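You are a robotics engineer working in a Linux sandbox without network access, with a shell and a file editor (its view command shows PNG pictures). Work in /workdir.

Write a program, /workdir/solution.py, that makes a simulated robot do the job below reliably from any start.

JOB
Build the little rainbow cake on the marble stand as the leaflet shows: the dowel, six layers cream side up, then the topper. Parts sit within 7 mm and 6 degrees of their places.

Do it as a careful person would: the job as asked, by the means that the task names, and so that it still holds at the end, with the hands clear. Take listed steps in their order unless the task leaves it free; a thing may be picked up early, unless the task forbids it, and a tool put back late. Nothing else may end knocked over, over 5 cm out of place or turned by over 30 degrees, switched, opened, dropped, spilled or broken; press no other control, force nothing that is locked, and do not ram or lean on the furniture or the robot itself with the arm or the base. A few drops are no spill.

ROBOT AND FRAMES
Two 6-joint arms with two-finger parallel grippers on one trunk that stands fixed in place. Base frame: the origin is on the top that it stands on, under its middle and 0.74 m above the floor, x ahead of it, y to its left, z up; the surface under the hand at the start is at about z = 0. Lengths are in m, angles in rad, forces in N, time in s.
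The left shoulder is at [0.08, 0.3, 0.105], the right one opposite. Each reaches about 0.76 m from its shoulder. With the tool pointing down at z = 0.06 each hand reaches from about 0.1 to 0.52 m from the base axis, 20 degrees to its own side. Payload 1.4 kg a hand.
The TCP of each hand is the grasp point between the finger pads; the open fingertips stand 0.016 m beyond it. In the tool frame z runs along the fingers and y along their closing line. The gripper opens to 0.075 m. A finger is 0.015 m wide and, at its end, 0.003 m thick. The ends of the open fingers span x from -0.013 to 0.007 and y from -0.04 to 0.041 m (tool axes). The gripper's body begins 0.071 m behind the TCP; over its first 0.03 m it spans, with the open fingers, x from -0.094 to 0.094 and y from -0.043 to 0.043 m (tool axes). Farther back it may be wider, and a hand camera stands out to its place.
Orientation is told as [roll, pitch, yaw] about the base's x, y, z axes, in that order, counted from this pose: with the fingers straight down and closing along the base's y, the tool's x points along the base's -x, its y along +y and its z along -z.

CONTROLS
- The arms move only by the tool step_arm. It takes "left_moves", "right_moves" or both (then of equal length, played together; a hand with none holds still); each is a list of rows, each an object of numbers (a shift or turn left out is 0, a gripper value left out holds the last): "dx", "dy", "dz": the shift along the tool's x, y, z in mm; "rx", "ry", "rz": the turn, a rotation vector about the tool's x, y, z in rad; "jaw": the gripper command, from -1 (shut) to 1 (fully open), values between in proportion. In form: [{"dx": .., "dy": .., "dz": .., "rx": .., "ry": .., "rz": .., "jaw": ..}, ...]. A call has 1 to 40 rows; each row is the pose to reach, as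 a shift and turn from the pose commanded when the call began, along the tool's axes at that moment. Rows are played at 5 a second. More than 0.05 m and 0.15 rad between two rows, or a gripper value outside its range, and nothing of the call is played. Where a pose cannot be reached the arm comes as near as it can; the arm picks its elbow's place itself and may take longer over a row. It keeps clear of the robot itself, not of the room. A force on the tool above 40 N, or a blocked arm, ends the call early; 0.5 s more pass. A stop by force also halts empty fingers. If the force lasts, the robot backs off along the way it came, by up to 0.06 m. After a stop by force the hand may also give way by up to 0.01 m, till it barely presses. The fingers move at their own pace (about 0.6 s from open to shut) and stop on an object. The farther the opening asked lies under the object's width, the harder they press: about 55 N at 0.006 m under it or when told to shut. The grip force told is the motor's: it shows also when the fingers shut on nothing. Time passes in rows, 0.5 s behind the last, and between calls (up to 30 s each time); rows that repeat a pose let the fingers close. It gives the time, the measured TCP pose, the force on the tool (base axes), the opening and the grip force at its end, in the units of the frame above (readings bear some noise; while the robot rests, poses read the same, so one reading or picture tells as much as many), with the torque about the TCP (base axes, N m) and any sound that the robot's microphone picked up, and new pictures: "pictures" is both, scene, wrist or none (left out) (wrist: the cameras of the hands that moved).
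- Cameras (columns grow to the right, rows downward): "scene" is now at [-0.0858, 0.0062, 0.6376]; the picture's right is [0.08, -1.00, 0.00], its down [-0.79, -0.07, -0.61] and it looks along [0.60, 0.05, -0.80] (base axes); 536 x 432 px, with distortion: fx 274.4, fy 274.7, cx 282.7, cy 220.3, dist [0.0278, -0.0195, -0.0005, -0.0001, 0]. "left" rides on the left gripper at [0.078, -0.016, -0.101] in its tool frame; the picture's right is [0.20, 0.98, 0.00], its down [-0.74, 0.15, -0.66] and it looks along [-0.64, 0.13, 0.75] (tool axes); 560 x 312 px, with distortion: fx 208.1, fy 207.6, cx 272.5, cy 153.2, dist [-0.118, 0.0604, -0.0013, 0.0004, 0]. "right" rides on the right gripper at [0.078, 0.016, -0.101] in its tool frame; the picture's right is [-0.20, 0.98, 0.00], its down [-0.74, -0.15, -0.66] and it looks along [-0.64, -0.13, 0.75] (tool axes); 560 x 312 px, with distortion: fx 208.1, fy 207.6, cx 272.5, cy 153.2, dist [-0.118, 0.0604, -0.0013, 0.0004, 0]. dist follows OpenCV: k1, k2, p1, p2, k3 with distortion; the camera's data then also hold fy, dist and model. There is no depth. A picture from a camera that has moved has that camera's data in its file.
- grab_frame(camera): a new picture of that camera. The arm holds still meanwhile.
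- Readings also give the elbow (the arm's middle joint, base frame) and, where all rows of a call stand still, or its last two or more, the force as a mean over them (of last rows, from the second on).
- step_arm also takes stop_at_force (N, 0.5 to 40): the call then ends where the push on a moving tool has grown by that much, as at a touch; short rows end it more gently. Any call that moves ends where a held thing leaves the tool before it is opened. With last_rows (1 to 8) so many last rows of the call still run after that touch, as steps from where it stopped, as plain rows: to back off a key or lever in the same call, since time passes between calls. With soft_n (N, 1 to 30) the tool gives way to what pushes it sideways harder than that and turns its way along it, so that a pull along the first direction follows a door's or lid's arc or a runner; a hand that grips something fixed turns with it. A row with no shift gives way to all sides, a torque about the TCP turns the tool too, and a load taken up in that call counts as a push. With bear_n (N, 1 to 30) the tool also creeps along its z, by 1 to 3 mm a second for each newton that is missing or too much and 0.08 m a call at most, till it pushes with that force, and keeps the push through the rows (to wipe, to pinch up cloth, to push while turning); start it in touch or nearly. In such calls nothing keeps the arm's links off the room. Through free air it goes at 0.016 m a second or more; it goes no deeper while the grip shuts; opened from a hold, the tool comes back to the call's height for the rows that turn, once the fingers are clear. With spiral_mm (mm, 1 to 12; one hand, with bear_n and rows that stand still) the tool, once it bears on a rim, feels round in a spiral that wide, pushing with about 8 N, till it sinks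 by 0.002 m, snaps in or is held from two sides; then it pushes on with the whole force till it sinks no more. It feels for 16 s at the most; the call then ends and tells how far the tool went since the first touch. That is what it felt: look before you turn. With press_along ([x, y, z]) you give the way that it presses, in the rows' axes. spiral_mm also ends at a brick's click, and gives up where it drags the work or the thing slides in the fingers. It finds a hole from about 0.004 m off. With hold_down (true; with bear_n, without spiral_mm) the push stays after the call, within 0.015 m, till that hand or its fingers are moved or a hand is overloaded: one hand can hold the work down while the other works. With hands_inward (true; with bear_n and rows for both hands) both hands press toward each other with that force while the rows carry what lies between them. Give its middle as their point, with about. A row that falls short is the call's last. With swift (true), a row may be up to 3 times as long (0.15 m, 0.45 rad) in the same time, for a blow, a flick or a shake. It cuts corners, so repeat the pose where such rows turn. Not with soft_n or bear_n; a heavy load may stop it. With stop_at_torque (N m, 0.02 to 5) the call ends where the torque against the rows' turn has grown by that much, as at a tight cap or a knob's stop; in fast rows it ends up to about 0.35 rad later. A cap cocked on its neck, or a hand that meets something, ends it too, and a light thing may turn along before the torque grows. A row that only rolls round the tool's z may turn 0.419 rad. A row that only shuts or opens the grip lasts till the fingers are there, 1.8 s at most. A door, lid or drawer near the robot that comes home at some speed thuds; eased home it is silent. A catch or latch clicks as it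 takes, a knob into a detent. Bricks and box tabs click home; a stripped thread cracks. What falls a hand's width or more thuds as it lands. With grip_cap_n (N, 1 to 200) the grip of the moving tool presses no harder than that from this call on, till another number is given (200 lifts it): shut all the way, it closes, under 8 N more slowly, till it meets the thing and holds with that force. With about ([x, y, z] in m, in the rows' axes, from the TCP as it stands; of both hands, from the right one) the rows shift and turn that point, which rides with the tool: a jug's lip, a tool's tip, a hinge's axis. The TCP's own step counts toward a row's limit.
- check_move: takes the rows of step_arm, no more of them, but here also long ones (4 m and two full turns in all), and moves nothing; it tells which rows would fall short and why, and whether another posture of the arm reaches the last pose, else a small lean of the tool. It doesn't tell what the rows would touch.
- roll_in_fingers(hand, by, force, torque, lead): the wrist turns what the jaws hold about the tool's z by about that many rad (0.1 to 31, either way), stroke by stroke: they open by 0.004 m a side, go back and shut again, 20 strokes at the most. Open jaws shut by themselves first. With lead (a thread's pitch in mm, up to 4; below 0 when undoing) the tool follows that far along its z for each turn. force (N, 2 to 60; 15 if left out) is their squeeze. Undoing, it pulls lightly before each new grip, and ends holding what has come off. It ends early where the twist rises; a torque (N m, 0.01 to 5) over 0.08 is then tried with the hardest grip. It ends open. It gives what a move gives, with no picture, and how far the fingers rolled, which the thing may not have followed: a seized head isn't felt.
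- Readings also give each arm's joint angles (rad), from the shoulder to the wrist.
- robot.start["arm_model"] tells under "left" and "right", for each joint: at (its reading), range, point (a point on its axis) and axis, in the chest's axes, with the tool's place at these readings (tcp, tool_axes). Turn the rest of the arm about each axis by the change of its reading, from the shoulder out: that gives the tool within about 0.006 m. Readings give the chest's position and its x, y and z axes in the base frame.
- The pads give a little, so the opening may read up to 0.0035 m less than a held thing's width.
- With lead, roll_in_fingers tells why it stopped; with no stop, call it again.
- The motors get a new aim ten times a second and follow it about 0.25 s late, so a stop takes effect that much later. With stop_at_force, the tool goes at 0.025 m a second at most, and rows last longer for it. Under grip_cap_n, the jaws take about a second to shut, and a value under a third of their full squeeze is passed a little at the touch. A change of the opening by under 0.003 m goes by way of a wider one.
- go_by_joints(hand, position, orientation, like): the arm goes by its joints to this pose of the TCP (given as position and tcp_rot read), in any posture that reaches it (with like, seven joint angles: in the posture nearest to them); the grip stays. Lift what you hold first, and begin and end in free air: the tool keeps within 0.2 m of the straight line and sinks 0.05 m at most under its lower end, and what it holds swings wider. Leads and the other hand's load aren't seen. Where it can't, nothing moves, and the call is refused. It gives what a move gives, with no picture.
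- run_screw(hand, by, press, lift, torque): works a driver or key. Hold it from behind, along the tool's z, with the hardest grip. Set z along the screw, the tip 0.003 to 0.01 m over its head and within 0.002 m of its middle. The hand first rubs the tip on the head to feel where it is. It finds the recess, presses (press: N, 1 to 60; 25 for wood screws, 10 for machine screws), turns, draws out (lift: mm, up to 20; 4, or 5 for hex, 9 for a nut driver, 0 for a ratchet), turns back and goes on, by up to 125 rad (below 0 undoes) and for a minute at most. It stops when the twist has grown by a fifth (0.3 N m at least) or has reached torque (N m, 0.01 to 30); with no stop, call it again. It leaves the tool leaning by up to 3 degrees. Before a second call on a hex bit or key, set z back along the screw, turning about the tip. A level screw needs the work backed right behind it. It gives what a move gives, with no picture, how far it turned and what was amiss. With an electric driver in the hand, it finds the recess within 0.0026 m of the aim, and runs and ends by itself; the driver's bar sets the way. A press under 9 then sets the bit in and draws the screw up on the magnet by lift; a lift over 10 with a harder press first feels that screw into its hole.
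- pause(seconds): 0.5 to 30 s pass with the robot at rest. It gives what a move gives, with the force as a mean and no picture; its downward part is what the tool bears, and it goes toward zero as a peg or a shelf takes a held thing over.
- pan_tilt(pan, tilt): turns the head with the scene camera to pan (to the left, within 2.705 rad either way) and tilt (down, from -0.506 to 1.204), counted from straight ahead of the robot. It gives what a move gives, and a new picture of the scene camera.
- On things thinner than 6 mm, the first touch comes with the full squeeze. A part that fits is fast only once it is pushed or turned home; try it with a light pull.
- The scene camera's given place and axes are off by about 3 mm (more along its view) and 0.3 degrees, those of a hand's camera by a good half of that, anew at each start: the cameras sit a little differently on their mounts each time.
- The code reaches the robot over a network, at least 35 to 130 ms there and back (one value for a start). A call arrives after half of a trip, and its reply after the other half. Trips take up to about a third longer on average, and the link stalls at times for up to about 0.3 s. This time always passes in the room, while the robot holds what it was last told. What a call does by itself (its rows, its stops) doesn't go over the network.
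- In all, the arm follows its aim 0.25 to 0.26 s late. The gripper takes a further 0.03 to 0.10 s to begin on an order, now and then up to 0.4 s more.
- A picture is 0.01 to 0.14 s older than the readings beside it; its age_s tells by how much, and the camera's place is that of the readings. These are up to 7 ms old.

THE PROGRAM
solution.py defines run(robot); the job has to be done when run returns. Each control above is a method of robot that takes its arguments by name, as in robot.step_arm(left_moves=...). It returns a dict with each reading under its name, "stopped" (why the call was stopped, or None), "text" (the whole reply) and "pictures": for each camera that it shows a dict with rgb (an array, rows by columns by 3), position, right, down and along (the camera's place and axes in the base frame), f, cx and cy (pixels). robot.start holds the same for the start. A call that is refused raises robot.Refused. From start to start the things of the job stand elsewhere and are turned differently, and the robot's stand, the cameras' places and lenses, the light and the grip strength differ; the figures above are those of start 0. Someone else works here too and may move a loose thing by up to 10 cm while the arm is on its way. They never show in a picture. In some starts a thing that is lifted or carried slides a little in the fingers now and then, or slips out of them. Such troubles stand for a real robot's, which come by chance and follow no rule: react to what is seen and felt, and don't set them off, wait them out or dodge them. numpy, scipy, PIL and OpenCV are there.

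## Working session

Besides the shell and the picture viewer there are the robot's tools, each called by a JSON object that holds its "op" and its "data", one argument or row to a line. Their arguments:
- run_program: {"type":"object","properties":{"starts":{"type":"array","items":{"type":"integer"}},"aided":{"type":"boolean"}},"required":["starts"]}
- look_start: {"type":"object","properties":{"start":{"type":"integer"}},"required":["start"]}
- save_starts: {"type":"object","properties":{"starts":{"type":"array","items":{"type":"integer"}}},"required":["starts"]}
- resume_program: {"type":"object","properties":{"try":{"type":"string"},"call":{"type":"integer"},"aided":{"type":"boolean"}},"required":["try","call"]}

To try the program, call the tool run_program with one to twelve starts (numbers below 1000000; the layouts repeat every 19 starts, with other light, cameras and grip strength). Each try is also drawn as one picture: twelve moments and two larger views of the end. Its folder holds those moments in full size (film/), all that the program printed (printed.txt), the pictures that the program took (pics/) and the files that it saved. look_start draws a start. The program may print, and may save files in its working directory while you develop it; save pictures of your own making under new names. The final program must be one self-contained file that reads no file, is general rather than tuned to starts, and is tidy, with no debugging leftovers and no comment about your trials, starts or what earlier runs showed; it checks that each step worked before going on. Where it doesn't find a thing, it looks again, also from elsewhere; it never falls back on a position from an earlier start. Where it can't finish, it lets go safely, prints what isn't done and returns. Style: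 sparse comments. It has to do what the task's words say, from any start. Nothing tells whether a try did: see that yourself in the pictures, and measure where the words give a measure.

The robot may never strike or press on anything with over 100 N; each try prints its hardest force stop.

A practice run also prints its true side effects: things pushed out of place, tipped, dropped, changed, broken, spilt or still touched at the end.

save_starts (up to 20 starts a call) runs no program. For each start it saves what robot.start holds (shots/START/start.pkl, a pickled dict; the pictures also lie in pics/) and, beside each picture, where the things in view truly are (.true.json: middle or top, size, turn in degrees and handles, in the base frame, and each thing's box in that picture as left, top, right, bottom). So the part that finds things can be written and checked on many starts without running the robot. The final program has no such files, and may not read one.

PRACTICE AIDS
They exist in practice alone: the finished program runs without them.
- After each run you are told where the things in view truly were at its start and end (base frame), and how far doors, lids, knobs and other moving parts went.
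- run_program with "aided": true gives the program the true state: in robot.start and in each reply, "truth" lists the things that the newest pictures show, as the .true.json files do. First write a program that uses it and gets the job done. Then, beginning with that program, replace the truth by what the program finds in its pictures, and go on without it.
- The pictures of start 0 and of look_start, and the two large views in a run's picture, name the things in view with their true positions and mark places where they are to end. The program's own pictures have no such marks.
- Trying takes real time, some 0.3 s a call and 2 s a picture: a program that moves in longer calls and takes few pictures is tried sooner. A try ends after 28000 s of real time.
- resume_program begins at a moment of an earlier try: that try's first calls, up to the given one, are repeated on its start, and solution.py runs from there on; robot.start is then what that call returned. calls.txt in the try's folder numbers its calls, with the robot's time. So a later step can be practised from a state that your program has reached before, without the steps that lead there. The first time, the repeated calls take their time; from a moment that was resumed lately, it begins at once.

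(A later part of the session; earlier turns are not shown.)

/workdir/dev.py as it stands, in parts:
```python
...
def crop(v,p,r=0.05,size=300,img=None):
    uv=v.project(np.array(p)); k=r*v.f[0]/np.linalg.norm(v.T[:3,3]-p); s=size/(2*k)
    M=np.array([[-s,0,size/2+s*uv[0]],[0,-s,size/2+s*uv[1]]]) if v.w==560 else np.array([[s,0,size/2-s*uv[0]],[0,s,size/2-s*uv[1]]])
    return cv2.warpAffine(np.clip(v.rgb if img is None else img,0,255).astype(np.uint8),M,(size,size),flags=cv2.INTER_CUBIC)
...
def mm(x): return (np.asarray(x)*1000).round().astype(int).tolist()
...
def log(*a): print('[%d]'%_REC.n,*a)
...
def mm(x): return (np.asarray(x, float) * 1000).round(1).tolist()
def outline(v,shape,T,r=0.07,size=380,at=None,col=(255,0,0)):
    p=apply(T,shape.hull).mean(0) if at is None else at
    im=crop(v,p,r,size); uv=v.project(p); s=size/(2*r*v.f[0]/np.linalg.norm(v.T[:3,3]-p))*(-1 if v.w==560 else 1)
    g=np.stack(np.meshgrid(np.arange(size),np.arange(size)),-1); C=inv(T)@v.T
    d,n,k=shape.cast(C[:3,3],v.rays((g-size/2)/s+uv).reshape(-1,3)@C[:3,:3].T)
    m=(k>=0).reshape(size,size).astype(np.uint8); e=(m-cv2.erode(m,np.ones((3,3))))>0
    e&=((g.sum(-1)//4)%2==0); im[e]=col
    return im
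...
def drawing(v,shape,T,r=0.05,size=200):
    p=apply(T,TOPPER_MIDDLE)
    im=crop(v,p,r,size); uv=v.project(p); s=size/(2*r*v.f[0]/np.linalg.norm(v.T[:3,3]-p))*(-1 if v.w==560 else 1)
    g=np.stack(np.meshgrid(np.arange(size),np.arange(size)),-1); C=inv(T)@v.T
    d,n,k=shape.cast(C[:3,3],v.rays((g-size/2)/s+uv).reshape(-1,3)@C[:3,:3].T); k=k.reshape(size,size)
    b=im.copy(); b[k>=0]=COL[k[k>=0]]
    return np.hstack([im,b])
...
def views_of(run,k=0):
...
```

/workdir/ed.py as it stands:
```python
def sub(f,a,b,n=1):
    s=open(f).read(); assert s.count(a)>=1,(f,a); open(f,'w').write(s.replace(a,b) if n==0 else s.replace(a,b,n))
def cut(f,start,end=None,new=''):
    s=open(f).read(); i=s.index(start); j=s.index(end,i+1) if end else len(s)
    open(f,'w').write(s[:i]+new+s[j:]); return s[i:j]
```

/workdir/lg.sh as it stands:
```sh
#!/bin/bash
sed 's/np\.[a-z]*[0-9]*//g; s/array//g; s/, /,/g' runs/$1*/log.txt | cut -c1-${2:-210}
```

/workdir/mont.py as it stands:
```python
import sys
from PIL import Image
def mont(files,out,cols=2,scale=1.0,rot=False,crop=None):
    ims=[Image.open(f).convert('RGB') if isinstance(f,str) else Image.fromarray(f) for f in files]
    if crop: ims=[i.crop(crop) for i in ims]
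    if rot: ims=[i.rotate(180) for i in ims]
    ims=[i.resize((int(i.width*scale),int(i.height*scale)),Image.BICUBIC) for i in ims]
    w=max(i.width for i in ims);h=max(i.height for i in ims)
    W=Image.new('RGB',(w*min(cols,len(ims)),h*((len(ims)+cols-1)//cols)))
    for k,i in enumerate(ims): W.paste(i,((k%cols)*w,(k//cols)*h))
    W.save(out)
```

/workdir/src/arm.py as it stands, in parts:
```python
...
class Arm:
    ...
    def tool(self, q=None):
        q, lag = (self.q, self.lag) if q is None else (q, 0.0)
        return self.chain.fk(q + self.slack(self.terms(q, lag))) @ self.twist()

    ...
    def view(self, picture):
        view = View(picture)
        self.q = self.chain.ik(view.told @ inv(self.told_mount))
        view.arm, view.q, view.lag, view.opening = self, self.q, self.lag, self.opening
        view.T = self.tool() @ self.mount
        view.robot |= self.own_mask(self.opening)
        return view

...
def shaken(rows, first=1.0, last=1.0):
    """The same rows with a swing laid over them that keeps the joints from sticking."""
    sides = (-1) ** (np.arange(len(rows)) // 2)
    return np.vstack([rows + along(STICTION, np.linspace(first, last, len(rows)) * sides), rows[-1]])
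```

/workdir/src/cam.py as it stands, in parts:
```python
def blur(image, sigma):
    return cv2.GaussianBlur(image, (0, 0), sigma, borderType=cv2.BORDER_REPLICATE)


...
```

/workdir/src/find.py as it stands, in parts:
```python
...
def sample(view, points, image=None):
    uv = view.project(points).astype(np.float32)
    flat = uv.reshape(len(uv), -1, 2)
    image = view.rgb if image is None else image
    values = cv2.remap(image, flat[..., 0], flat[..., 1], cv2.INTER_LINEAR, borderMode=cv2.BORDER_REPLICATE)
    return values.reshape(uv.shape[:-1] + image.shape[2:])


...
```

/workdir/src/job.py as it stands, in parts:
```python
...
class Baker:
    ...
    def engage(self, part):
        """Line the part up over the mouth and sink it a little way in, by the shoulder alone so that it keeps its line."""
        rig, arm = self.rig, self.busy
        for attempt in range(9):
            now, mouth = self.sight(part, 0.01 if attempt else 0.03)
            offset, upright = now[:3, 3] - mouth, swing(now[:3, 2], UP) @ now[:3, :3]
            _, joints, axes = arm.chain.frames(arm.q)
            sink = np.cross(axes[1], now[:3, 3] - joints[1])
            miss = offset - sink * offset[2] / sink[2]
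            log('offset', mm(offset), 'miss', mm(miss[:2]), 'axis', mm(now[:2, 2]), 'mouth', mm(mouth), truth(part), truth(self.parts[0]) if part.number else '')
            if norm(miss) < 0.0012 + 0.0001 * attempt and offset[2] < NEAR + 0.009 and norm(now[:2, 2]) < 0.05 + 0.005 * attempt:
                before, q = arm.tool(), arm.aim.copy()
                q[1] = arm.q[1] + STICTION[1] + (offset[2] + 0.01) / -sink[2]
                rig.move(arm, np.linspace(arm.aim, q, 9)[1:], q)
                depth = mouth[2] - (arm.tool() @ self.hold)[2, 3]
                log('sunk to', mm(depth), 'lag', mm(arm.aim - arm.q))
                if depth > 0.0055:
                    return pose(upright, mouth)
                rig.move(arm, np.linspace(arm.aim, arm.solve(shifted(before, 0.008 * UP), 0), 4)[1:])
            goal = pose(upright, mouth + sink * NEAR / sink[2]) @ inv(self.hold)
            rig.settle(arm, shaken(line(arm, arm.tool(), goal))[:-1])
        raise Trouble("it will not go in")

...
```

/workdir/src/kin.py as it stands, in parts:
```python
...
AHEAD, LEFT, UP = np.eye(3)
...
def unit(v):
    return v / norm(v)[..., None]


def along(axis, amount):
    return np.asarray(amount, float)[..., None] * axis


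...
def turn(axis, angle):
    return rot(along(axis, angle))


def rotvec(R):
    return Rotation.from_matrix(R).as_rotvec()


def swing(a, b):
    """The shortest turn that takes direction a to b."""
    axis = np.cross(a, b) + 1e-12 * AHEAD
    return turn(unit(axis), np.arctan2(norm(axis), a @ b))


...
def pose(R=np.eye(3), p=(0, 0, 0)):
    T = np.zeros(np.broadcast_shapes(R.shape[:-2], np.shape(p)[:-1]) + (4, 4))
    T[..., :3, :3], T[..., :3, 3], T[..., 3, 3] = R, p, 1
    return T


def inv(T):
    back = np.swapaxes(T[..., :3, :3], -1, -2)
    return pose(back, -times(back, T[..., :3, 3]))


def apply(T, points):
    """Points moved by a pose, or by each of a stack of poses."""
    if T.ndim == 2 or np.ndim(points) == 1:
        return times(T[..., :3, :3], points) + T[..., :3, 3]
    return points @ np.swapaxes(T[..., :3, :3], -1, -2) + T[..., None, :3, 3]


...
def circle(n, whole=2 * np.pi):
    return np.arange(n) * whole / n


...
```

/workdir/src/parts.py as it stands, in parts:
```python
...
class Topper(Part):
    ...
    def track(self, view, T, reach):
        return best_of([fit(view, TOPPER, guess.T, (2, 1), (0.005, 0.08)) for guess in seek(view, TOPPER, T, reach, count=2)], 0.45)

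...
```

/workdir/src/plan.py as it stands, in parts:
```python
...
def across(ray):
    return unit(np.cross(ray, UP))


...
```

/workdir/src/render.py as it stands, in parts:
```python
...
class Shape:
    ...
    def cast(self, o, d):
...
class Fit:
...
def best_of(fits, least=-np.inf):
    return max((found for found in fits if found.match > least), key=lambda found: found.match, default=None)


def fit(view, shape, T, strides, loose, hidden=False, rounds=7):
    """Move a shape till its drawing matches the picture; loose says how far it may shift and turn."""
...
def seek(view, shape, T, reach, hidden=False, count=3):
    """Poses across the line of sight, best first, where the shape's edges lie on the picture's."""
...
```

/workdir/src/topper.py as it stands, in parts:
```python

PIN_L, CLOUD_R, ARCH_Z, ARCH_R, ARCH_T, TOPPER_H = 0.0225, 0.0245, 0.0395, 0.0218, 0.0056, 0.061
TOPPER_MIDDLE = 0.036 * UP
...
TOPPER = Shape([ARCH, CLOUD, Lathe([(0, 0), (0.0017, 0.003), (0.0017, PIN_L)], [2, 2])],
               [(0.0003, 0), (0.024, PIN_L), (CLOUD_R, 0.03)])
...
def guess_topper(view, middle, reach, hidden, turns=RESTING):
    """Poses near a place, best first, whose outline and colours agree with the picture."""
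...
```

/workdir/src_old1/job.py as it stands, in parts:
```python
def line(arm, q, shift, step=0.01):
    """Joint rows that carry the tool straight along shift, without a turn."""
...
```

```bash
cd /workdir; ./lg.sh 014 150 | awk '/choose topper/{f=1} f||/offset|sunk|lowered|confirm|way|NOTE/' | cut -c1-170
```

```text
[10 89s] offset [-2.0,6.2,29.4] miss [1.1,3.0] axis [-2.9,-1.5] mouth [397.9,-46.6,145.6] ('TRUE',[393,-47,174],0,15.0) ('TRUE',[395,-52,78],0,-68.0)
[13 94s] offset [2.8,3.8,12.0] miss [3.8,2.8] axis [-18.6,19.1] mouth [396.2,-47.0,146.1] ('TRUE',[397,-49,156],1,14.0) ('TRUE',[395,-52,78],0,-68.0)
[16 100s] offset [-3.5,-0.1,1.2] miss [-3.4,-0.2] axis [18.9,-33.6] mouth [396.9,-46.5,146.0] ('TRUE',[391,-53,146],2,15.0) ('TRUE',[395,-52,78],0,-68
[19 105s] offset [-2.2,-0.5,2.5] miss [-2.1,-0.7] axis [22.4,-34.8] mouth [397.9,-46.6,145.6] ('TRUE',[393,-54,147],2,15.0) ('TRUE',[395,-52,78],0,-68
[22 110s] offset [-1.5,-0.4,4.4] miss [-1.2,-0.7] axis [11.2,-22.6] mouth [397.2,-46.7,145.8] ('TRUE',[394,-53,149],1,16.0) ('TRUE',[395,-52,78],0,-68
[23 113s] sunk to 11.8 lag [-0.4,14.6,-5.8,-1.4,-1.0,-0.4]
[24 118s] lowered [-0.1,-1.0,1.4] beyond 5.0
[27 121s] confirm right [-1.3,-5.1,2.8] ('TRUE',[395,-51,50],0,16.0)
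[37 139s] offset [0.0,-0.8,33.6] miss [4.5,2.6] axis [28.6,14.8] mouth [392.1,-45.5,138.0] ('TRUE',[395,-54,178],1,-152.0) ('TRUE',[395,-52,78],1,-67.
[40 145s] offset [-1.6,-3.0,12.5] miss [-0.4,-2.1] axis [-13.0,-29.4] mouth [392.8,-45.3,138.3] ('TRUE',[393,-56,157],2,-151.0) ('TRUE',[395,-52,78],1
[43 151s] offset [-1.0,0.5,5.5] miss [-0.5,0.8] axis [18.7,24.0] mouth [392.5,-44.6,138.5] ('TRUE',[394,-51,150],2,-152.0) ('TRUE',[395,-52,78],1,-67.
[44 154s] sunk to 11.9 lag [-2.1,17.5,-6.0,-2.8,-1.1,-2.8]
[45 158s] lowered [-0.4,-0.1,1.2] beyond 5.0
[48 161s] confirm left [0.7,-1.9,-0.2] ('TRUE',[396,-52,66],0,-152.0)
[59 188s] offset [1.9,0.2,14.2] miss [2.9,-0.9] axis [-9.3,3.6] mouth [394.1,-46.2,138.1] ('TRUE',[397,-53,159],1,-149.0) ('TRUE',[395,-53,78],0,-68.0
[62 193s] offset [-3.2,-0.7,3.9] miss [-3.0,-0.9] axis [7.8,-25.5] mouth [393.7,-46.0,139.0] ('TRUE',[392,-53,149],2,-148.0) ('TRUE',[395,-53,78],0,-6
[65 198s] offset [-2.4,-1.2,6.0] miss [-2.1,-1.6] axis [10.5,-20.8] mouth [394.2,-46.3,138.8] ('TRUE',[393,-54,152],2,-148.0) ('TRUE',[395,-53,78],0,-
[68 204s] offset [-2.6,-1.9,3.5] miss [-2.4,-2.1] axis [10.7,-21.8] mouth [393.9,-46.1,139.0] ('TRUE',[393,-55,149],2,-147.0) ('TRUE',[395,-53,78],0,-
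[71 209s] offset [-3.4,-2.0,2.6] miss [-3.3,-2.1] axis [7.7,-21.4] mouth [394.5,-45.6,138.7] ('TRUE',[392,-55,148],2,-147.0) ('TRUE',[395,-53,78],0,-6
[74 214s] offset [-1.3,0.2,5.6] miss [-1.0,-0.1] axis [2.9,-22.7] mouth [395.2,-45.3,138.3] ('TRUE',[394,-53,151],2,-146.0) ('TRUE',[395,-53,78],0,-68
[75 217s] sunk to 11.6 lag [0.2,15.7,-4.7,-0.7,-0.2,2.9]
[76 221s] lowered [-0.8,-0.8,2.6] beyond 5.0
[79 224s] confirm right [-2.1,-1.2,0.7] ('TRUE',[395,-52,82],0,-146.0)
[90 248s] offset [-0.1,-0.7,16.3] miss [1.5,0.6] axis [10.4,2.6] mouth [393.6,-44.1,137.2] ('TRUE',[394,-53,159],0,54.0) ('TRUE',[395,-52,78],1,-66.0)
[93 254s] offset [-1.7,2.7,4.3] miss [-1.4,2.9] axis [26.3,24.4] mouth [395.5,-45.6,137.6] ('TRUE',[393,-49,148],1,54.0) ('TRUE',[395,-52,78],1,-66.0)
[96 259s] offset [-0.1,1.4,6.1] miss [0.3,1.8] axis [18.3,22.1] mouth [395.2,-45.7,137.6] ('TRUE',[395,-50,150],0,53.0) ('TRUE',[395,-52,78],1,-66.0)
[99 265s] offset [-0.1,2.4,7.6] miss [0.5,2.9] axis [10.9,16.2] mouth [395.1,-45.3,137.2] ('TRUE',[394,-50,152],0,52.0) ('TRUE',[395,-52,78],1,-66.0)
[102 270s] offset [-1.1,0.4,6.2] miss [-0.6,0.8] axis [15.7,23.3] mouth [395.4,-45.4,138.0] ('TRUE',[393,-51,150],0,51.0) ('TRUE',[395,-52,78],1,-66.0
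[103 273s] sunk to 11.3 lag [-1.3,18.3,-7.1,-3.1,-0.5,0.7]
[104 277s] lowered [-0.7,1.0,2.4] beyond 5.0
[107 280s] confirm left [0.3,0.7,0.1] ('TRUE',[396,-51,98],0,51.0)
[117 304s] offset [0.1,-0.4,15.9] miss [1.6,0.7] axis [10.5,3.6] mouth [392.8,-45.4,137.7] ('TRUE',[395,-52,160],0,120.0) ('TRUE',[395,-52,78],1,-69.0
[120 309s] offset [0.8,1.6,6.6] miss [1.3,2.0] axis [16.5,15.6] mouth [392.3,-44.6,138.4] ('TRUE',[395,-50,151],1,119.0) ('TRUE',[395,-52,78],1,-69.0)
[123 314s] offset [-1.7,2.9,8.1] miss [-1.0,3.4] axis [13.2,17.5] mouth [393.6,-45.7,137.9] ('TRUE',[393,-48,152],1,119.0) ('TRUE',[395,-52,78],1,-69.
[126 320s] offset [-1.0,0.8,4.4] miss [-0.7,1.1] axis [23.9,21.6] mouth [393.2,-46.6,138.5] ('TRUE',[394,-51,149],1,118.0) ('TRUE',[395,-52,78],1,-69.
[127 323s] sunk to 13.1 lag [-0.7,16.3,-8.2,-4.3,-3.4,-2.6]
[128 326s] lowered [-0.5,2.3,1.7] beyond 5.0
[131 329s] confirm left [2.6,-3.0,-1.9] ('TRUE',[397,-50,114],0,118.0)
[142 354s] offset [-1.7,0.3,8.6] miss [-1.2,-0.3] axis [12.3,8.4] mouth [394.2,-45.2,139.4] ('TRUE',[395,-50,155],1,-163.0) ('TRUE',[396,-52,78],1,-69
[145 359s] offset [-4.7,-1.1,2.6] miss [-4.6,-1.2] axis [24.4,-20.6] mouth [394.7,-44.9,138.8] ('TRUE',[393,-52,150],2,-162.0) ('TRUE',[396,-52,78],1,
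[148 365s] offset [-2.8,-0.7,3.2] miss [-2.6,-0.9] axis [25.6,-31.6] mouth [395.3,-45.3,138.6] ('TRUE',[395,-52,149],2,-161.0) ('TRUE',[396,-52,78],1,
[151 370s] offset [0.5,-2.5,3.8] miss [0.7,-2.8] axis [6.0,-17.3] mouth [393.0,-44.1,139.9] ('TRUE',[396,-52,150],2,-160.0) ('TRUE',[396,-52,78],1,-69
[154 376s] offset [-3.5,-1.8,4.5] miss [-3.2,-2.1] axis [9.9,-18.3] mouth [393.3,-43.7,139.5] ('TRUE',[392,-52,151],2,-160.0) ('TRUE',[396,-52,78],1,-
[157 381s] offset [-1.0,-1.6,4.9] miss [-0.7,-1.9] axis [-1.2,-18.1] mouth [392.9,-43.7,140.4] ('TRUE',[394,-51,152],2,-159.0) ('TRUE',[396,-52,78],1,
[160 386s] offset [-9.4,1.9,9.2] miss [-8.8,1.3] axis [5.8,-18.7] mouth [399.4,-46.2,136.5] ('TRUE',[392,-51,154],2,-158.0) ('TRUE',[396,-52,78],1,-69
[163 392s] offset [-1.0,-3.7,5.5] miss [-0.7,-4.0] axis [16.5,-26.2] mouth [397.2,-43.3,138.7] ('TRUE',[399,-52,151],2,-157.0) ('TRUE',[396,-52,78],1,
[166 398s] offset [1.3,-0.3,4.4] miss [1.6,-0.6] axis [4.2,-20.6] mouth [394.7,-44.5,139.2] ('TRUE',[398,-51,151],2,-157.0) ('TRUE',[396,-52,78],1,-68
[167 401s] sunk to 11.1 lag [0.2,17.1,0.9,-2.6,3.2,2.5]
[168 403s] lowered [1.4,-1.4,1.2] beyond 5.0
[171 406s] confirm right [-0.4,-1.5,2.2] ('TRUE',[398,-51,130],0,-157.0)
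[171 406s] choose topper right 0.43 lean 0.47 width 49.0 q [ 0.3774 -0.2443  2.3918  0.4808  1.6427  0.0265]
[173 408s]    guesses [(374,[0.0,0.0,1000.0]),(374,[0.0,-0.0,1000.0]),(362,[0.0,0.0,1000.0])]
[173 408s] spot ([308.0,-208.8,4.1],[44.4,60.3,997.2],(0.8)) was [310.6,-206.0,8.0] ('TRUE',[313,-211,39],0,-53.0)
[173 408s] choose topper right -0.26 lean 0.47 width 49.0 q [ 0.3578 -0.2451  2.409   0.4637  1.5864 -0.0869]
[175 418s] at grasp [297.5,-209.5,7.2] [146.7,77.2,986.2] 0.8 off [7.9,2.1,-5.8] lag [-0.3,-3.4,-4.6,2.5,-1.8,0.0]
[177 423s] at grasp [299.5,-208.9,6.8] [110.9,55.9,992.3] 0.83 off [1.9,-0.8,1.5] lag [0.0,-1.1,-1.5,0.2,0.6,-0.6]
[178 425s] opening 47.2
[179 427s] seat cost 0.0 layover inf
[179 427s] viewpoint left 385 [-0.2,0.28,0.45,0.5,0.3] room 47.4 cos 0.04
[183 437s]    right held [379.9,-54.6,153.4] [173.0,142.3,974.6] 0.8 mouth [393.7,-46.5,138.8] [-5.7,-4.1,1000.0] 0.77
[184 437s]    left held [382.4,-25.9,154.4] [62.6,-106.5,992.3] 0.85 mouth [392.5,-43.3,138.0] [-11.0,17.6,999.8] 0.9
[184 437s]    resid -4.8
[184 437s] offset [1.0,0.3,6.1] miss [1.7,0.9] axis [-10.0,11.6] mouth [378.8,-55.0,153.5] ('TRUE',[397,-50,180],2,-37.0) ('TRUE',[396,-52,78],1,-68.0
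[186 443s]    right held [373.3,-64.1,156.9] [176.6,308.6,934.6] 0.77 mouth [396.5,-44.8,138.5] [-1.3,4.0,1000.0] 0.0
[187 443s]    left held [385.6,-37.3,150.4] [74.5,1.7,997.2] 0.88 mouth [393.3,-44.3,137.9] [-3.5,15.3,999.9] 0.91
[187 443s]    resid -7.2
[187 443s] offset [0.8,-6.2,4.6] miss [1.4,-5.7] axis [-30.4,143.3] mouth [372.4,-57.9,161.8] ('TRUE',[395,-50,178],3,-38.0) ('TRUE',[396,-52,78],1,-6
[189 449s]    right held [373.5,-53.4,157.0] [100.9,102.9,989.6] 0.75 mouth [393.0,-45.6,137.9] [-8.7,1.5,1000.0] 0.88
[190 449s]    left held [380.9,-24.3,153.8] [97.3,-152.8,983.4] 0.9 mouth [393.4,-44.4,137.0] [-9.7,17.4,999.8] 0.84
[190 449s]    resid -4.3
[190 449s] offset [-1.1,2.6,6.3] miss [-0.4,3.1] axis [-0.6,28.0] mouth [374.6,-56.0,156.3] ('TRUE',[394,-46,181],8,-38.0) ('TRUE',[396,-52,78],1,-68.
[192 455s]    right held [371.7,-54.6,159.0] [155.2,70.5,985.4] 0.74 mouth [393.2,-45.4,138.4] [-1.7,-1.3,1000.0] 0.88
[193 455s]    left held [377.0,-19.3,157.0] [123.7,-200.7,971.8] 0.84 mouth [393.3,-43.9,137.3] [-12.1,16.1,999.8] 0.86
[193 455s]    resid -4.4
[193 455s] offset [-1.9,2.3,6.5] miss [-1.0,2.9] axis [7.0,1.5] mouth [373.6,-56.9,158.4] ('TRUE',[395,-49,182],9,-39.0) ('TRUE',[396,-52,78],1,-68.0)
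[195 461s]    right held [367.8,-55.0,157.7] [266.1,78.5,960.7] 0.75 mouth [393.4,-45.9,137.8] [-0.3,1.1,1000.0] 0.8
[196 461s]    left held [383.6,-63.4,156.7] [321.0,-27.9,946.7] 0.73 mouth [393.5,-43.8,137.6] [-10.5,17.0,999.8] 0.88
[196 461s]    resid -10.6
[196 461s] offset [-19.0,-5.5,27.5] miss [-14.9,-2.7] axis [228.0,64.9] mouth [386.8,-49.5,144.5] ('TRUE',[395,-49,180],9,-40.0) ('TRUE',[396,-52,78],
[198 468s]    right held [386.8,-53.9,144.3] [-90.7,-6.6,995.9] 0.6 mouth [393.6,-46.1,138.6] [-19.2,-22.6,999.6] 0.66
[199 468s]    left held [396.2,-46.1,125.9] [23.7,-229.5,973.0] 0.75 mouth [398.5,-46.5,136.9] [5.9,5.8,1000.0] 0.0
[199 468s]    resid 12.6
[199 468s] offset [0.2,-3.5,-13.3] miss [-0.4,-4.0] axis [-85.8,-18.0] mouth [386.6,-50.4,143.2] ('TRUE',[410,-47,173],14,-38.0) ('TRUE',[397,-52,78],
[201 475s]    right held [389.6,-58.3,168.5] [102.2,192.7,975.9] 0.74 mouth [395.6,-44.9,137.1] [-1.4,-1.9,1000.0] 0.85
[202 475s]    left held [411.1,-30.8,165.7] [-83.4,-172.0,981.6] 0.94 mouth [396.0,-45.0,136.6] [-6.8,14.5,999.9] 0.87
[202 475s]    resid -15.2
[202 475s] offset [21.4,4.5,23.4] miss [25.6,7.4] axis [-149.6,-16.7] mouth [368.2,-62.9,165.0] ('TRUE',[414,-46,195],12,-38.0) ('TRUE',[397,-52,78],2
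[204 481s]    right held [380.9,-49.7,162.0] [-297.0,-192.0,935.4] 0.54 mouth [395.4,-44.3,139.6] [-9.1,-7.7,999.9] 0.68
[205 481s]    left held [381.6,-66.9,168.4] [-263.4,-197.2,944.3] 0.84 mouth [395.1,-43.4,136.1] [-15.9,19.5,999.7] 0.72
[205 481s]    resid -9.1
[205 481s] offset [-22.4,-10.0,40.3] miss [-16.5,-6.0] axis [-256.7,-167.9] mouth [403.3,-39.7,133.0] ('TRUE',[392,-50,173],11,-40.0) ('TRUE',[397,-52
[207 490s]    right held [387.6,-42.9,142.5] [292.1,51.5,955.0] 0.59 mouth [394.6,-43.6,137.7] [5.6,9.9,999.9] 0.85
[208 490s]    left held [400.4,-29.4,127.1] [196.1,-233.6,952.3] 0.82 mouth [399.2,-47.3,135.3] [2.3,10.0,999.9] 0.0
[208 490s]    resid -2.0
[208 490s] offset [6.6,9.9,-12.9] miss [5.5,9.2] axis [59.8,-64.0] mouth [381.0,-52.8,158.7] ('TRUE',[410,-41,162],20,-42.0) ('TRUE',[397,-52,78],3,-6
[208 490s] TROUBLE topper a move is out of reach
[208 490s] CHECKPOINT
[208 490s] TROUBLE topper a move is out of reach
[208 490s] CHECKPOINT
[208 490s] Traceback (most recent call last):
  File "solution.py",line 1801,in add
    if failed and self.recover(part):
                  ~~~~~~~~~~~~^^^^^^
  File "solution.py",line 1787,in recover
    self.rig.glide(arm,shifted(arm.tool(),(floor + 0.03 - T[2,3]) * UP))
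    ~~~~~~~~~~~~~~^^^^^^^^^^^^^^^^^^^^^^^^^^^^^^^^^^^^^^^^^^^^^^^^^^^^^^^^^
  File "solution.py",line 1060,in glide
    self.move(arm,shaken(line(arm,arm.tool(),goal,step)))
    ~~~~~~~~~^^^^^^^^^^^^^^^^^^^^^^^^^^^^^^^^^^^^^^^^^^^^^^^^
  File "solution.py",line 1050,in move
    self.play({arm: (paths)},opening)
    ~~~~~~~~~^^^^^^^^^^^^^^^^^^^^^^^^^^^^^^^^^^
  File "solution.py",line 1027,in play
    raise Trouble("a move is out of reach")
sol.Trouble: a move is out of reach

During handling of the above exception,another exception occurred:

Traceback (most recent call last):
  File "solution.py",line 1870,in run
    if robot.start['t'] > 1: resumed(Recorder(robot)).build()
                             ~~~~~~~~~~~~~~~~~~~~~~~~~~~~~~^^
  File "solution.py",line 1821,in build
    if not self.add(part):
           ~~~~~~~~^^^^^^
  File "solution.py",line 1812,in add
    trouble_hook(self)
    ~~~~~~~~~~~~^^^^^^
  File "solution.py",line 1896,in trouble_hook
    if _TROUBLES[0] >= _MAXT: raise RuntimeError('too many troubles')
                              ^^^^^^^^^^^^^^^^^^^^^^^^^^^^^^^^^^^^^^^
RuntimeError: too many troubles

[208 490s] real 750 cpu 51
```

```bash
cd /workdir && python3 - <<'EOF'
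from ed import *
sub('src/job.py','shaken(line(arm, arm.tool(), goal))[:-1]','shaken(line(arm, arm.tool(), goal))')
EOF
cat > t33.py <<'EOF'
from dev import *
b,V=views_of('014_start8',-2); ims=[]
for n,p in [(173,(.31,-.208,.039)),(175,(.305,-.208,.039)),(183,(.392,-.046,.17)),(184,(.392,-.044,.17)),(189,(.392,-.046,.17)),(190,(.392,-.044,.17)),(201,(.40,-.046,.17)),(202,(.40,-.044,.17))]:
    ims.append(crop(V[n],np.array(p),.05,450))
mont(ims,'v/a.png',4,1)
EOF
python3 t33.py
```

```text
(no output)
```

View /workdir/v/a.png

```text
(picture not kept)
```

```bash
cd /workdir && cat > t33.py <<'EOF'
from dev import *
b,V=views_of('014_start8',-2); ims=[]
for n,p in [(173,(.31,-.208,.039)),(175,(.305,-.208,.039)),(177,(.305,-.208,.039)),(183,(.392,-.046,.18))]:
    v=V[n]; g=guess_topper(v,np.array(p),.02,False,turn(UP,circle(24,np.pi)))[0]
    f=fit(v,TOPPER,g.T,(2,1),(.02,.001)); f2=fit(v,TOPPER,f.T,(1,1),(.02,.2))
    print(n,mm(f.p),f.match,np.degrees(np.arctan2(f.T[1,0],f.T[0,0])),mm(f2.p),mm(f2.axis),f2.match)
    ims+= [outline(v,TOPPER,f.T,.04,450),drawing(v,TOPPER,f.T,.04,450)[:,450:]]
mont(ims,'v/a.png',4,1)
EOF
python3 t33.py
```

```text
173 [308.5, -206.9, 5.4] 0.7880626 127.48749766352854 [307.2, -209.3, 4.5] [46.8, 58.8, 997.2] 0.79861474
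175 [304.5, -206.1, 5.7] 0.81621796 127.50220711899837 [296.5, -210.0, 6.5] [144.3, 76.0, 986.6] 0.8029493
177 [304.6, -206.6, 5.6] 0.83394974 127.49912273740267 [299.1, -209.2, 5.9] [101.3, 52.4, 993.5] 0.8345475
183 [394.9, -44.5, 150.5] 0.8544872 142.51909473998188 [385.9, -49.7, 151.7] [163.3, 83.5, 983.0] 0.8529268
```

View /workdir/v/a.png

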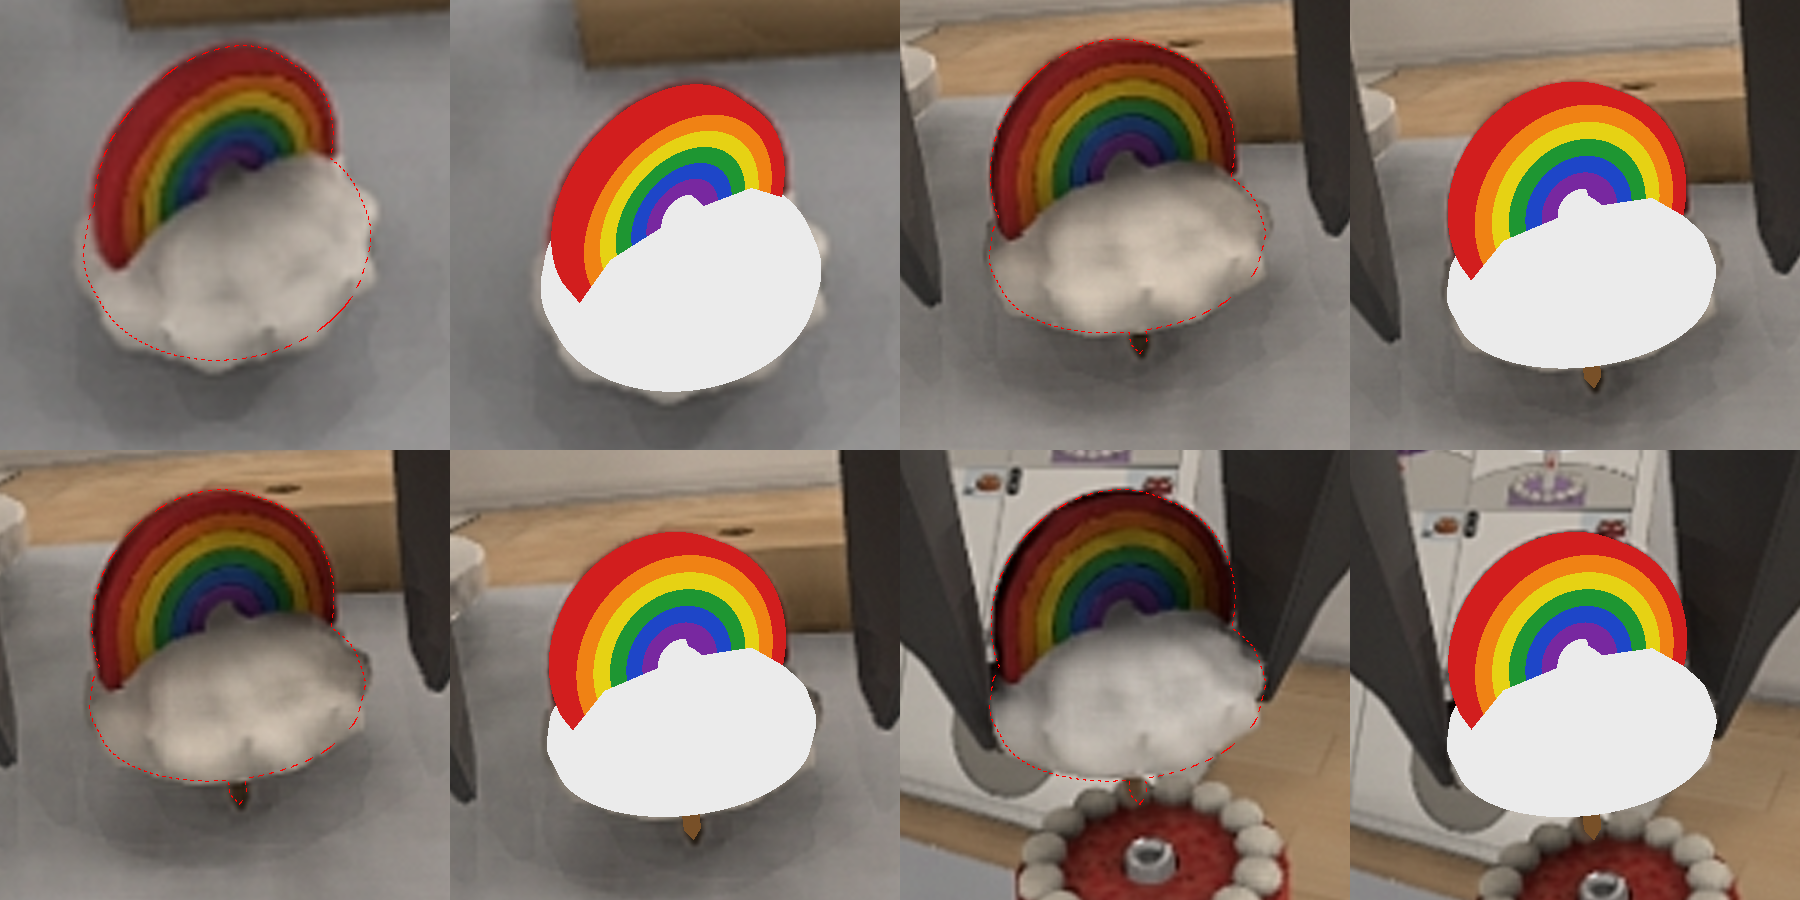

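```bash
cd /workdir && cat >> src/topper.py <<'EOF'


def tilted(T, axis, height):
    """The pose turned about the point at that height on its axis, till its axis is the given one."""
    R = swing(T[:3, 2], axis) @ T[:3, :3]
    return pose(R, apply(T, height * UP) - height * R[:, 2])


def follow_pin(view, T):
    """Swing the topper about its cloud onto the brown line that runs out from under it, and end the pin there."""
    middle, side = apply(T, CLOUD_Z * UP), unit(np.cross(T[:3, 2], T[:3, 3] - view.T[:3, 3]))
    swings, lengths = np.arange(-0.3, 0.3, 0.01), np.arange(0.006, CLOUD_Z + 0.005, 0.0005)
    axes = unit(T[:3, 2] + along(side, swings))
    points = middle - axes[:, None] * lengths[:, None]
    brown = blur(np.log(view.rgb + 10) @ np.float32([0, 1, -1.6]), 0.6)
    own, left, right = (sample(view, points + k * 0.0032 * side, brown) for k in (0, 1, -1))
    eye = apply(inv(T), view.T[:3, 3])
    behind = np.isin(TOPPER.cast(eye, apply(inv(T), points).reshape(-1, 3) - eye)[2], (0, 1)).reshape(own.shape)
    free = ~behind & (sample(view, points, view.robot * 1.0) < 0.5)
    scores = np.cumsum((np.tanh(3 * np.maximum(own - np.maximum(left, right), 0)) - 0.3) * free, 1)
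    scores -= 30 * swings[:, None] ** 2 + ((lengths - CLOUD_Z) / 0.004) ** 2
    i, j = np.unravel_index(scores.argmax(), scores.shape)
    log('   pin', round(scores[i, j], 1), round(swings[i], 2), mm(lengths[j] - CLOUD_Z), free[i, :j].sum() / 2)
    return pose(tilted(T, axes[i], 0)[:3, :3], points[i, j]) if scores[i, j] > 0.8 else T


def track_topper(view, T, reach):
    """One picture doesn't tell how the topper leans toward the camera: that is left as it is."""
    found = best_of([fit(view, TOPPER, guess.T, (1,), (0.003, 0.02)) for guess in seek(view, TOPPER, T, reach, count=2)], 0.45)
    if found:
        side = unit(np.cross(T[:3, 2], found.p - view.T[:3, 3]))
        T = follow_pin(view, tilted(found.T, T[:3, 2] + side * (found.axis @ side), CLOUD_Z))
        found = fit(view, TOPPER, T, (1,), (0.003, 0.001))
        return Fit(follow_pin(view, found.T), found.match)
EOF
python3 - <<'EOF'
from ed import *
sub('src/topper.py','PIN_L, CLOUD_R, ARCH_Z, ARCH_R, ARCH_T, TOPPER_H = 0.0225, 0.0245,','PIN_L, CLOUD_Z, CLOUD_R, ARCH_Z, ARCH_R, ARCH_T, TOPPER_H = 0.0225, 0.03, 0.0245,')
sub('src/parts.py','return best_of([fit(view, TOPPER, guess.T, (2, 1), (0.005, 0.08)) for guess in seek(view, TOPPER, T, reach, count=2)], 0.45)','return track_topper(view, T, reach)')
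EOF
cat > t33.py <<'EOF'
from dev import *
b,V=views_of('014_start8',-2); ims=[]
v=V[177]; T=fit(v,TOPPER,guess_topper(v,np.array((.305,-.208,.039)),.02,False,turn(UP,circle(24,np.pi)))[0].T,(2,1),(.02,.001)).T
hold=inv(v.T)@T
for n in (183,186,189,192,195,198,201,204):
    T=V[n].T@hold; print('pred',mm(T[:3,3]),mm(T[:2,2]))
    for k in (n,n+1):
        v=V[k]; f=track_topper(v,T,.014); s=across(f.p-v.T[:3,3]); print(k,mm(f.p),mm(f.axis[:2]),round(float(f.match),2),'lat',mm((f.p-T[:3,3])@s),'dz',mm((f.p-T[:3,3])[2]),'tilt',mm((f.axis-T[:3,2])@s))
        ims.append(outline(v,TOPPER,f.T,.04,300))
mont(ims,'v/a.png',6,1)
EOF
python3 t33.py | sed 's/\[0\] *//' | paste - - - - - - - | tr '\t' '|'
```

```text
pred [396.6, -43.7, 149.9] [-2.0, -2.7]|pin 2.0 0.0 -3.0 2.5|pin 4.0 0.05 -2.0 3.5|183 [391.9, -45.5, 154.9] [-19.3, 29.1] 0.77 lat -0.8 dz 5.0 tilt -36.2|pin 10.7 0.0 -0.5 9.0|pin 10.4 0.0 -0.5 8.5|184 [389.3, -37.2, 151.8] [16.2, 8.8] 0.89 lat 2.6 dz 1.9 tilt -21.5
pred [394.0, -43.7, 147.4] [21.1, 9.3]|pin 0.9 -0.12 -2.5 2.5|pin 1.5 0.29 0.0 5.5|186 [394.7, -47.1, 148.6] [-48.0, 158.3] 0.86 lat 3.3 dz 1.2 tilt -164.0|pin 9.9 0.02 -1.5 8.5|pin 10.1 0.01 -0.5 8.5|187 [385.3, -35.6, 150.4] [47.5, 26.0] 0.87 lat 3.1 dz 3.0 tilt -31.2
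pred [390.5, -35.3, 149.7] [67.4, -109.7]|pin 3.9 -0.01 -1.5 4.0|pin 5.5 0.01 -0.5 5.0|189 [388.8, -35.2, 151.0] [74.7, -121.9] 0.88 lat -1.0 dz 1.3 tilt 14.1|pin 14.1 0.0 0.5 13.0|pin 14.2 -0.01 0.5 13.0|190 [383.6, -27.7, 151.5] [65.1, -111.7] 0.9 lat 1.6 dz 1.8 tilt 3.0
pred [391.0, -37.1, 151.1] [76.5, -118.9]|pin 3.7 -0.06 -1.5 4.0|pin 4.8 0.02 -1.0 4.5|192 [388.7, -36.8, 153.1] [90.1, -142.2] 0.87 lat -1.5 dz 2.0 tilt 26.9|pin 13.6 0.01 -2.0 11.5|pin 13.2 0.0 -1.5 11.5|193 [383.5, -29.6, 155.3] [91.8, -109.2] 0.87 lat 2.3 dz 4.1 tilt -18.1
pred [391.0, -38.9, 149.2] [83.5, -97.9]|pin 0.1 0.08 -1.5 3.5|pin 0.2 0.01 -4.0 1.5|195 [388.6, -39.4, 150.2] [90.1, -108.0] 0.85 lat -0.9 dz 1.0 tilt 12.1|pin 13.6 0.03 -1.5 12.0|pin 13.4 0.0 -1.5 11.5|196 [380.4, -27.2, 155.2] [113.0, -79.3] 0.87 lat 2.7 dz 5.9 tilt -34.9
pred [412.4, -34.3, 142.0] [-156.4, -186.4]|pin 8.7 -0.01 0.5 6.0|pin 8.8 0.02 1.0 6.5|198 [411.1, -34.3, 141.5] [-154.6, -187.4] 0.87 lat -0.7 dz -0.5 tilt 1.8|pin 11.2 0.03 -1.5 9.5|pin 11.4 0.01 -1.5 9.5|199 [404.6, -26.7, 146.7] [-109.2, -157.5] 0.92 lat 1.5 dz 4.7 tilt -55.0
pred [414.2, -32.6, 164.9] [-89.3, -188.4]|pin 8.2 -0.01 0.5 6.0|pin 8.4 0.01 1.0 6.5|201 [412.6, -32.5, 164.6] [-83.6, -196.9] 0.89 lat -1.0 dz -0.3 tilt 10.1|pin 14.3 0.01 -0.5 12.5|pin 14.3 0.01 -0.5 12.5|202 [409.5, -29.4, 165.7] [-60.3, -168.7] 0.95 lat 1.7 dz 0.8 tilt -35.0
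pred [387.3, -37.8, 142.0] [73.1, -149.7]|pin 4.0 -0.18 3.0 8.5|pin 4.8 0.04 4.0 9.5|204 [381.0, -34.6, 140.4] [125.5, -240.6] 0.75 lat -6.4 dz -1.5 tilt 104.0|pin 6.7 -0.04 -3.0 9.5|pin 7.3 -0.03 -2.0 9.0|205 [381.9, -30.9, 149.2] [29.4, -176.1] 0.83 lat 0.9 dz 7.3 tilt 51.0
```

View /workdir/v/a.png

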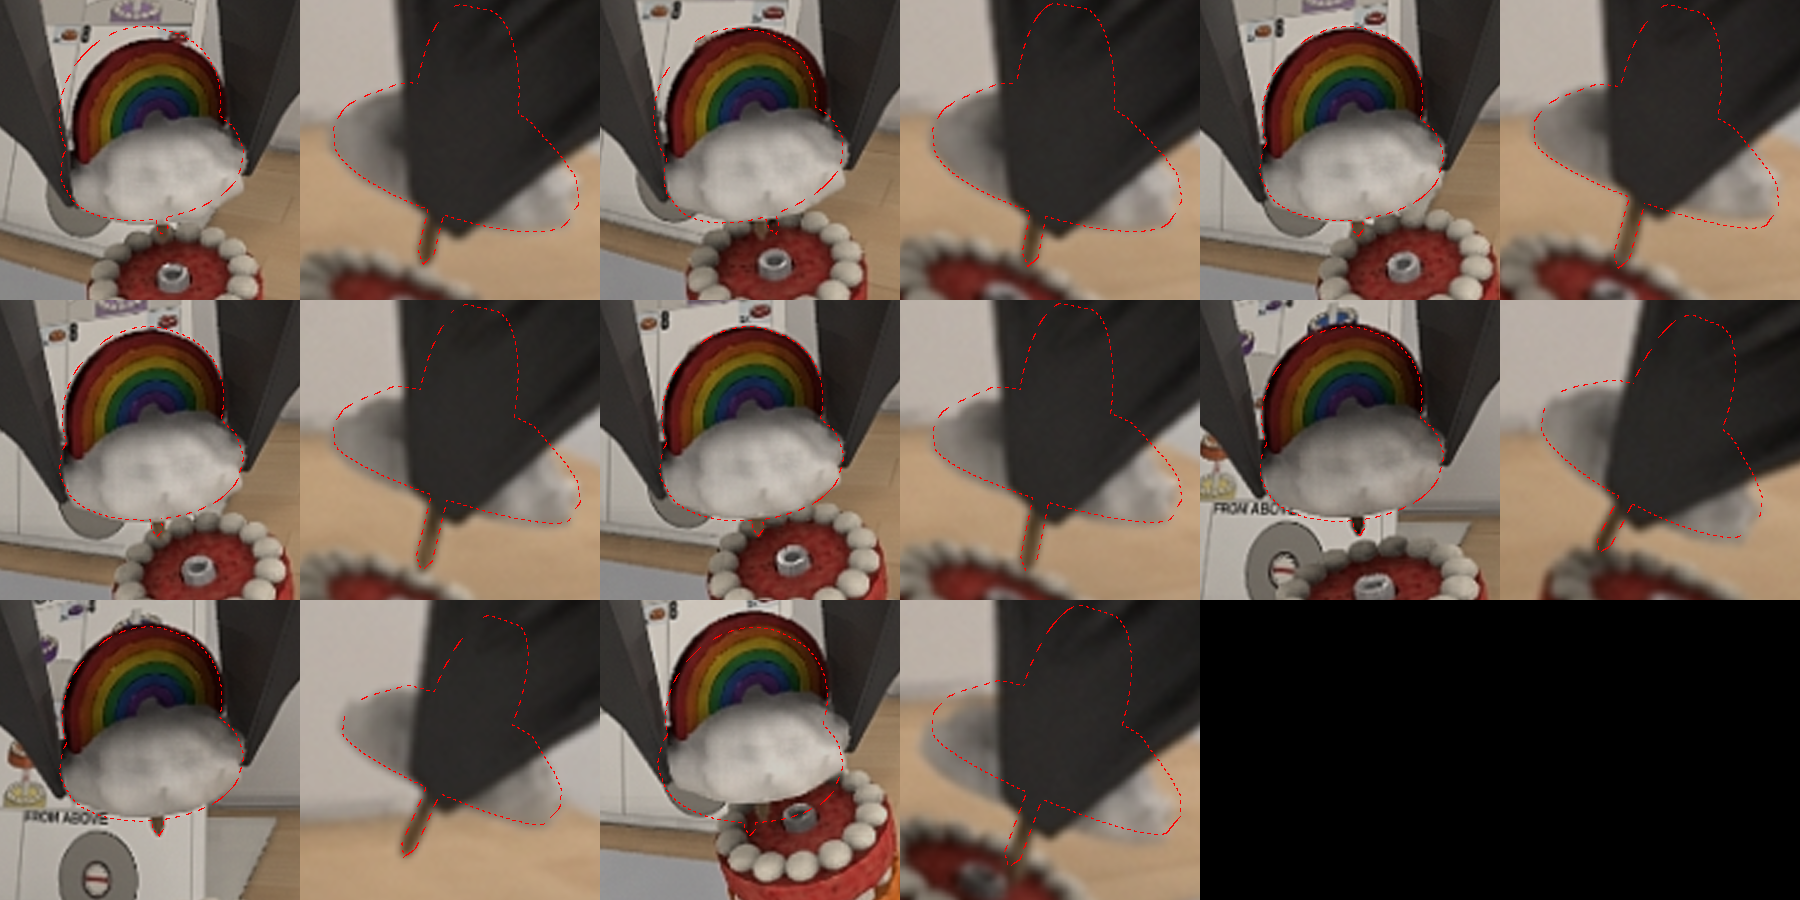

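```bash
cd /workdir && cat > t34.py <<'EOF'
from dev import *
b,V=views_of('014_start8',-2); ims=[]
v=V[177]; T=fit(v,TOPPER,guess_topper(v,np.array((.305,-.208,.039)),.02,False,turn(UP,circle(24,np.pi)))[0].T,(2,1),(.02,.001)).T
hold=inv(v.T)@T
for n in (183,186,189,192,195,198,201):
    v=V[n]; T=v.T@hold; r=unit(apply(T,CLOUD_Z*UP)-v.T[:3,3]); s=unit(np.cross(T[:3,2],r)); B=np.array([s,np.cross(r,s),r])
    def d(f): return '%s rot%s m%.2f'%(mm(B@(apply(f.T,CLOUD_Z*UP)-apply(T,CLOUD_Z*UP))),np.round(B@rotvec(f.T[:3,:3]@T[:3,:3].T),2),f.match)
    g=seek(v,TOPPER,T,.014,count=2)
    print(n,'seek',d(g[0]),'| fixed',d(fit(v,TOPPER,g[0].T,(1,),(.003,.001))),'| .02',d(fit(v,TOPPER,g[0].T,(1,),(.003,.02))))
    if n<190: ims.append(crop(v,apply(T,CLOUD_Z*UP),.04,400,np.where(v.robot[...,None],[0,0,255],v.rgb)))
mont(ims,'v/a.png',3,1)
EOF
python3 t34.py
```

```text
183 seek [0.6, 0.7, 0.0] rot[-0.  0. -0.] m0.64 | fixed [0.3, 0.0, -0.9] rot[0. 0. 0.] m0.87 | .02 [0.2, -1.0, -3.4] rot[0.11 0.02 0.01] m0.88
186 seek [0.6, 0.7, 0.0] rot[ 0. -0.  0.] m0.66 | fixed [0.4, 0.2, -0.8] rot[ 0. -0.  0.] m0.88 | .02 [-0.0, -1.2, -4.5] rot[ 0.13  0.01 -0.01] m0.88
189 seek [0.6, 0.7, 0.0] rot[0. 0. 0.] m0.62 | fixed [0.3, 0.0, -1.2] rot[0. 0. 0.] m0.88 | .02 [0.3, -0.7, -3.0] rot[0.06 0.02 0.01] m0.89
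192 seek [0.6, 0.7, 0.0] rot[0. 0. 0.] m0.61 | fixed [0.3, -0.1, -1.7] rot[ 0. -0. -0.] m0.87 | .02 [0.0, -0.7, -2.7] rot[ 0.06 -0.   -0.01] m0.88
195 seek [0.6, 0.1, -0.0] rot[0. 0. 0.] m0.66 | fixed [0.3, 0.0, -1.2] rot[ 0. -0.  0.] m0.88 | .02 [0.0, -1.3, -4.6] rot[0.12 0.01 0.01] m0.88
198 seek [0.6, 0.1, -0.0] rot[-0.  0. -0.] m0.57 | fixed [0.4, 0.1, -0.8] rot[0. 0. 0.] m0.87 | .02 [0.5, 0.0, -1.3] rot[0.02 0.02 0.  ] m0.88
201 seek [0.6, 0.7, 0.0] rot[-0. -0. -0.] m0.59 | fixed [0.3, 0.1, -1.1] rot[0. 0. 0.] m0.89 | .02 [0.5, -0.0, -1.7] rot[ 0.02  0.03 -0.  ] m0.90
```

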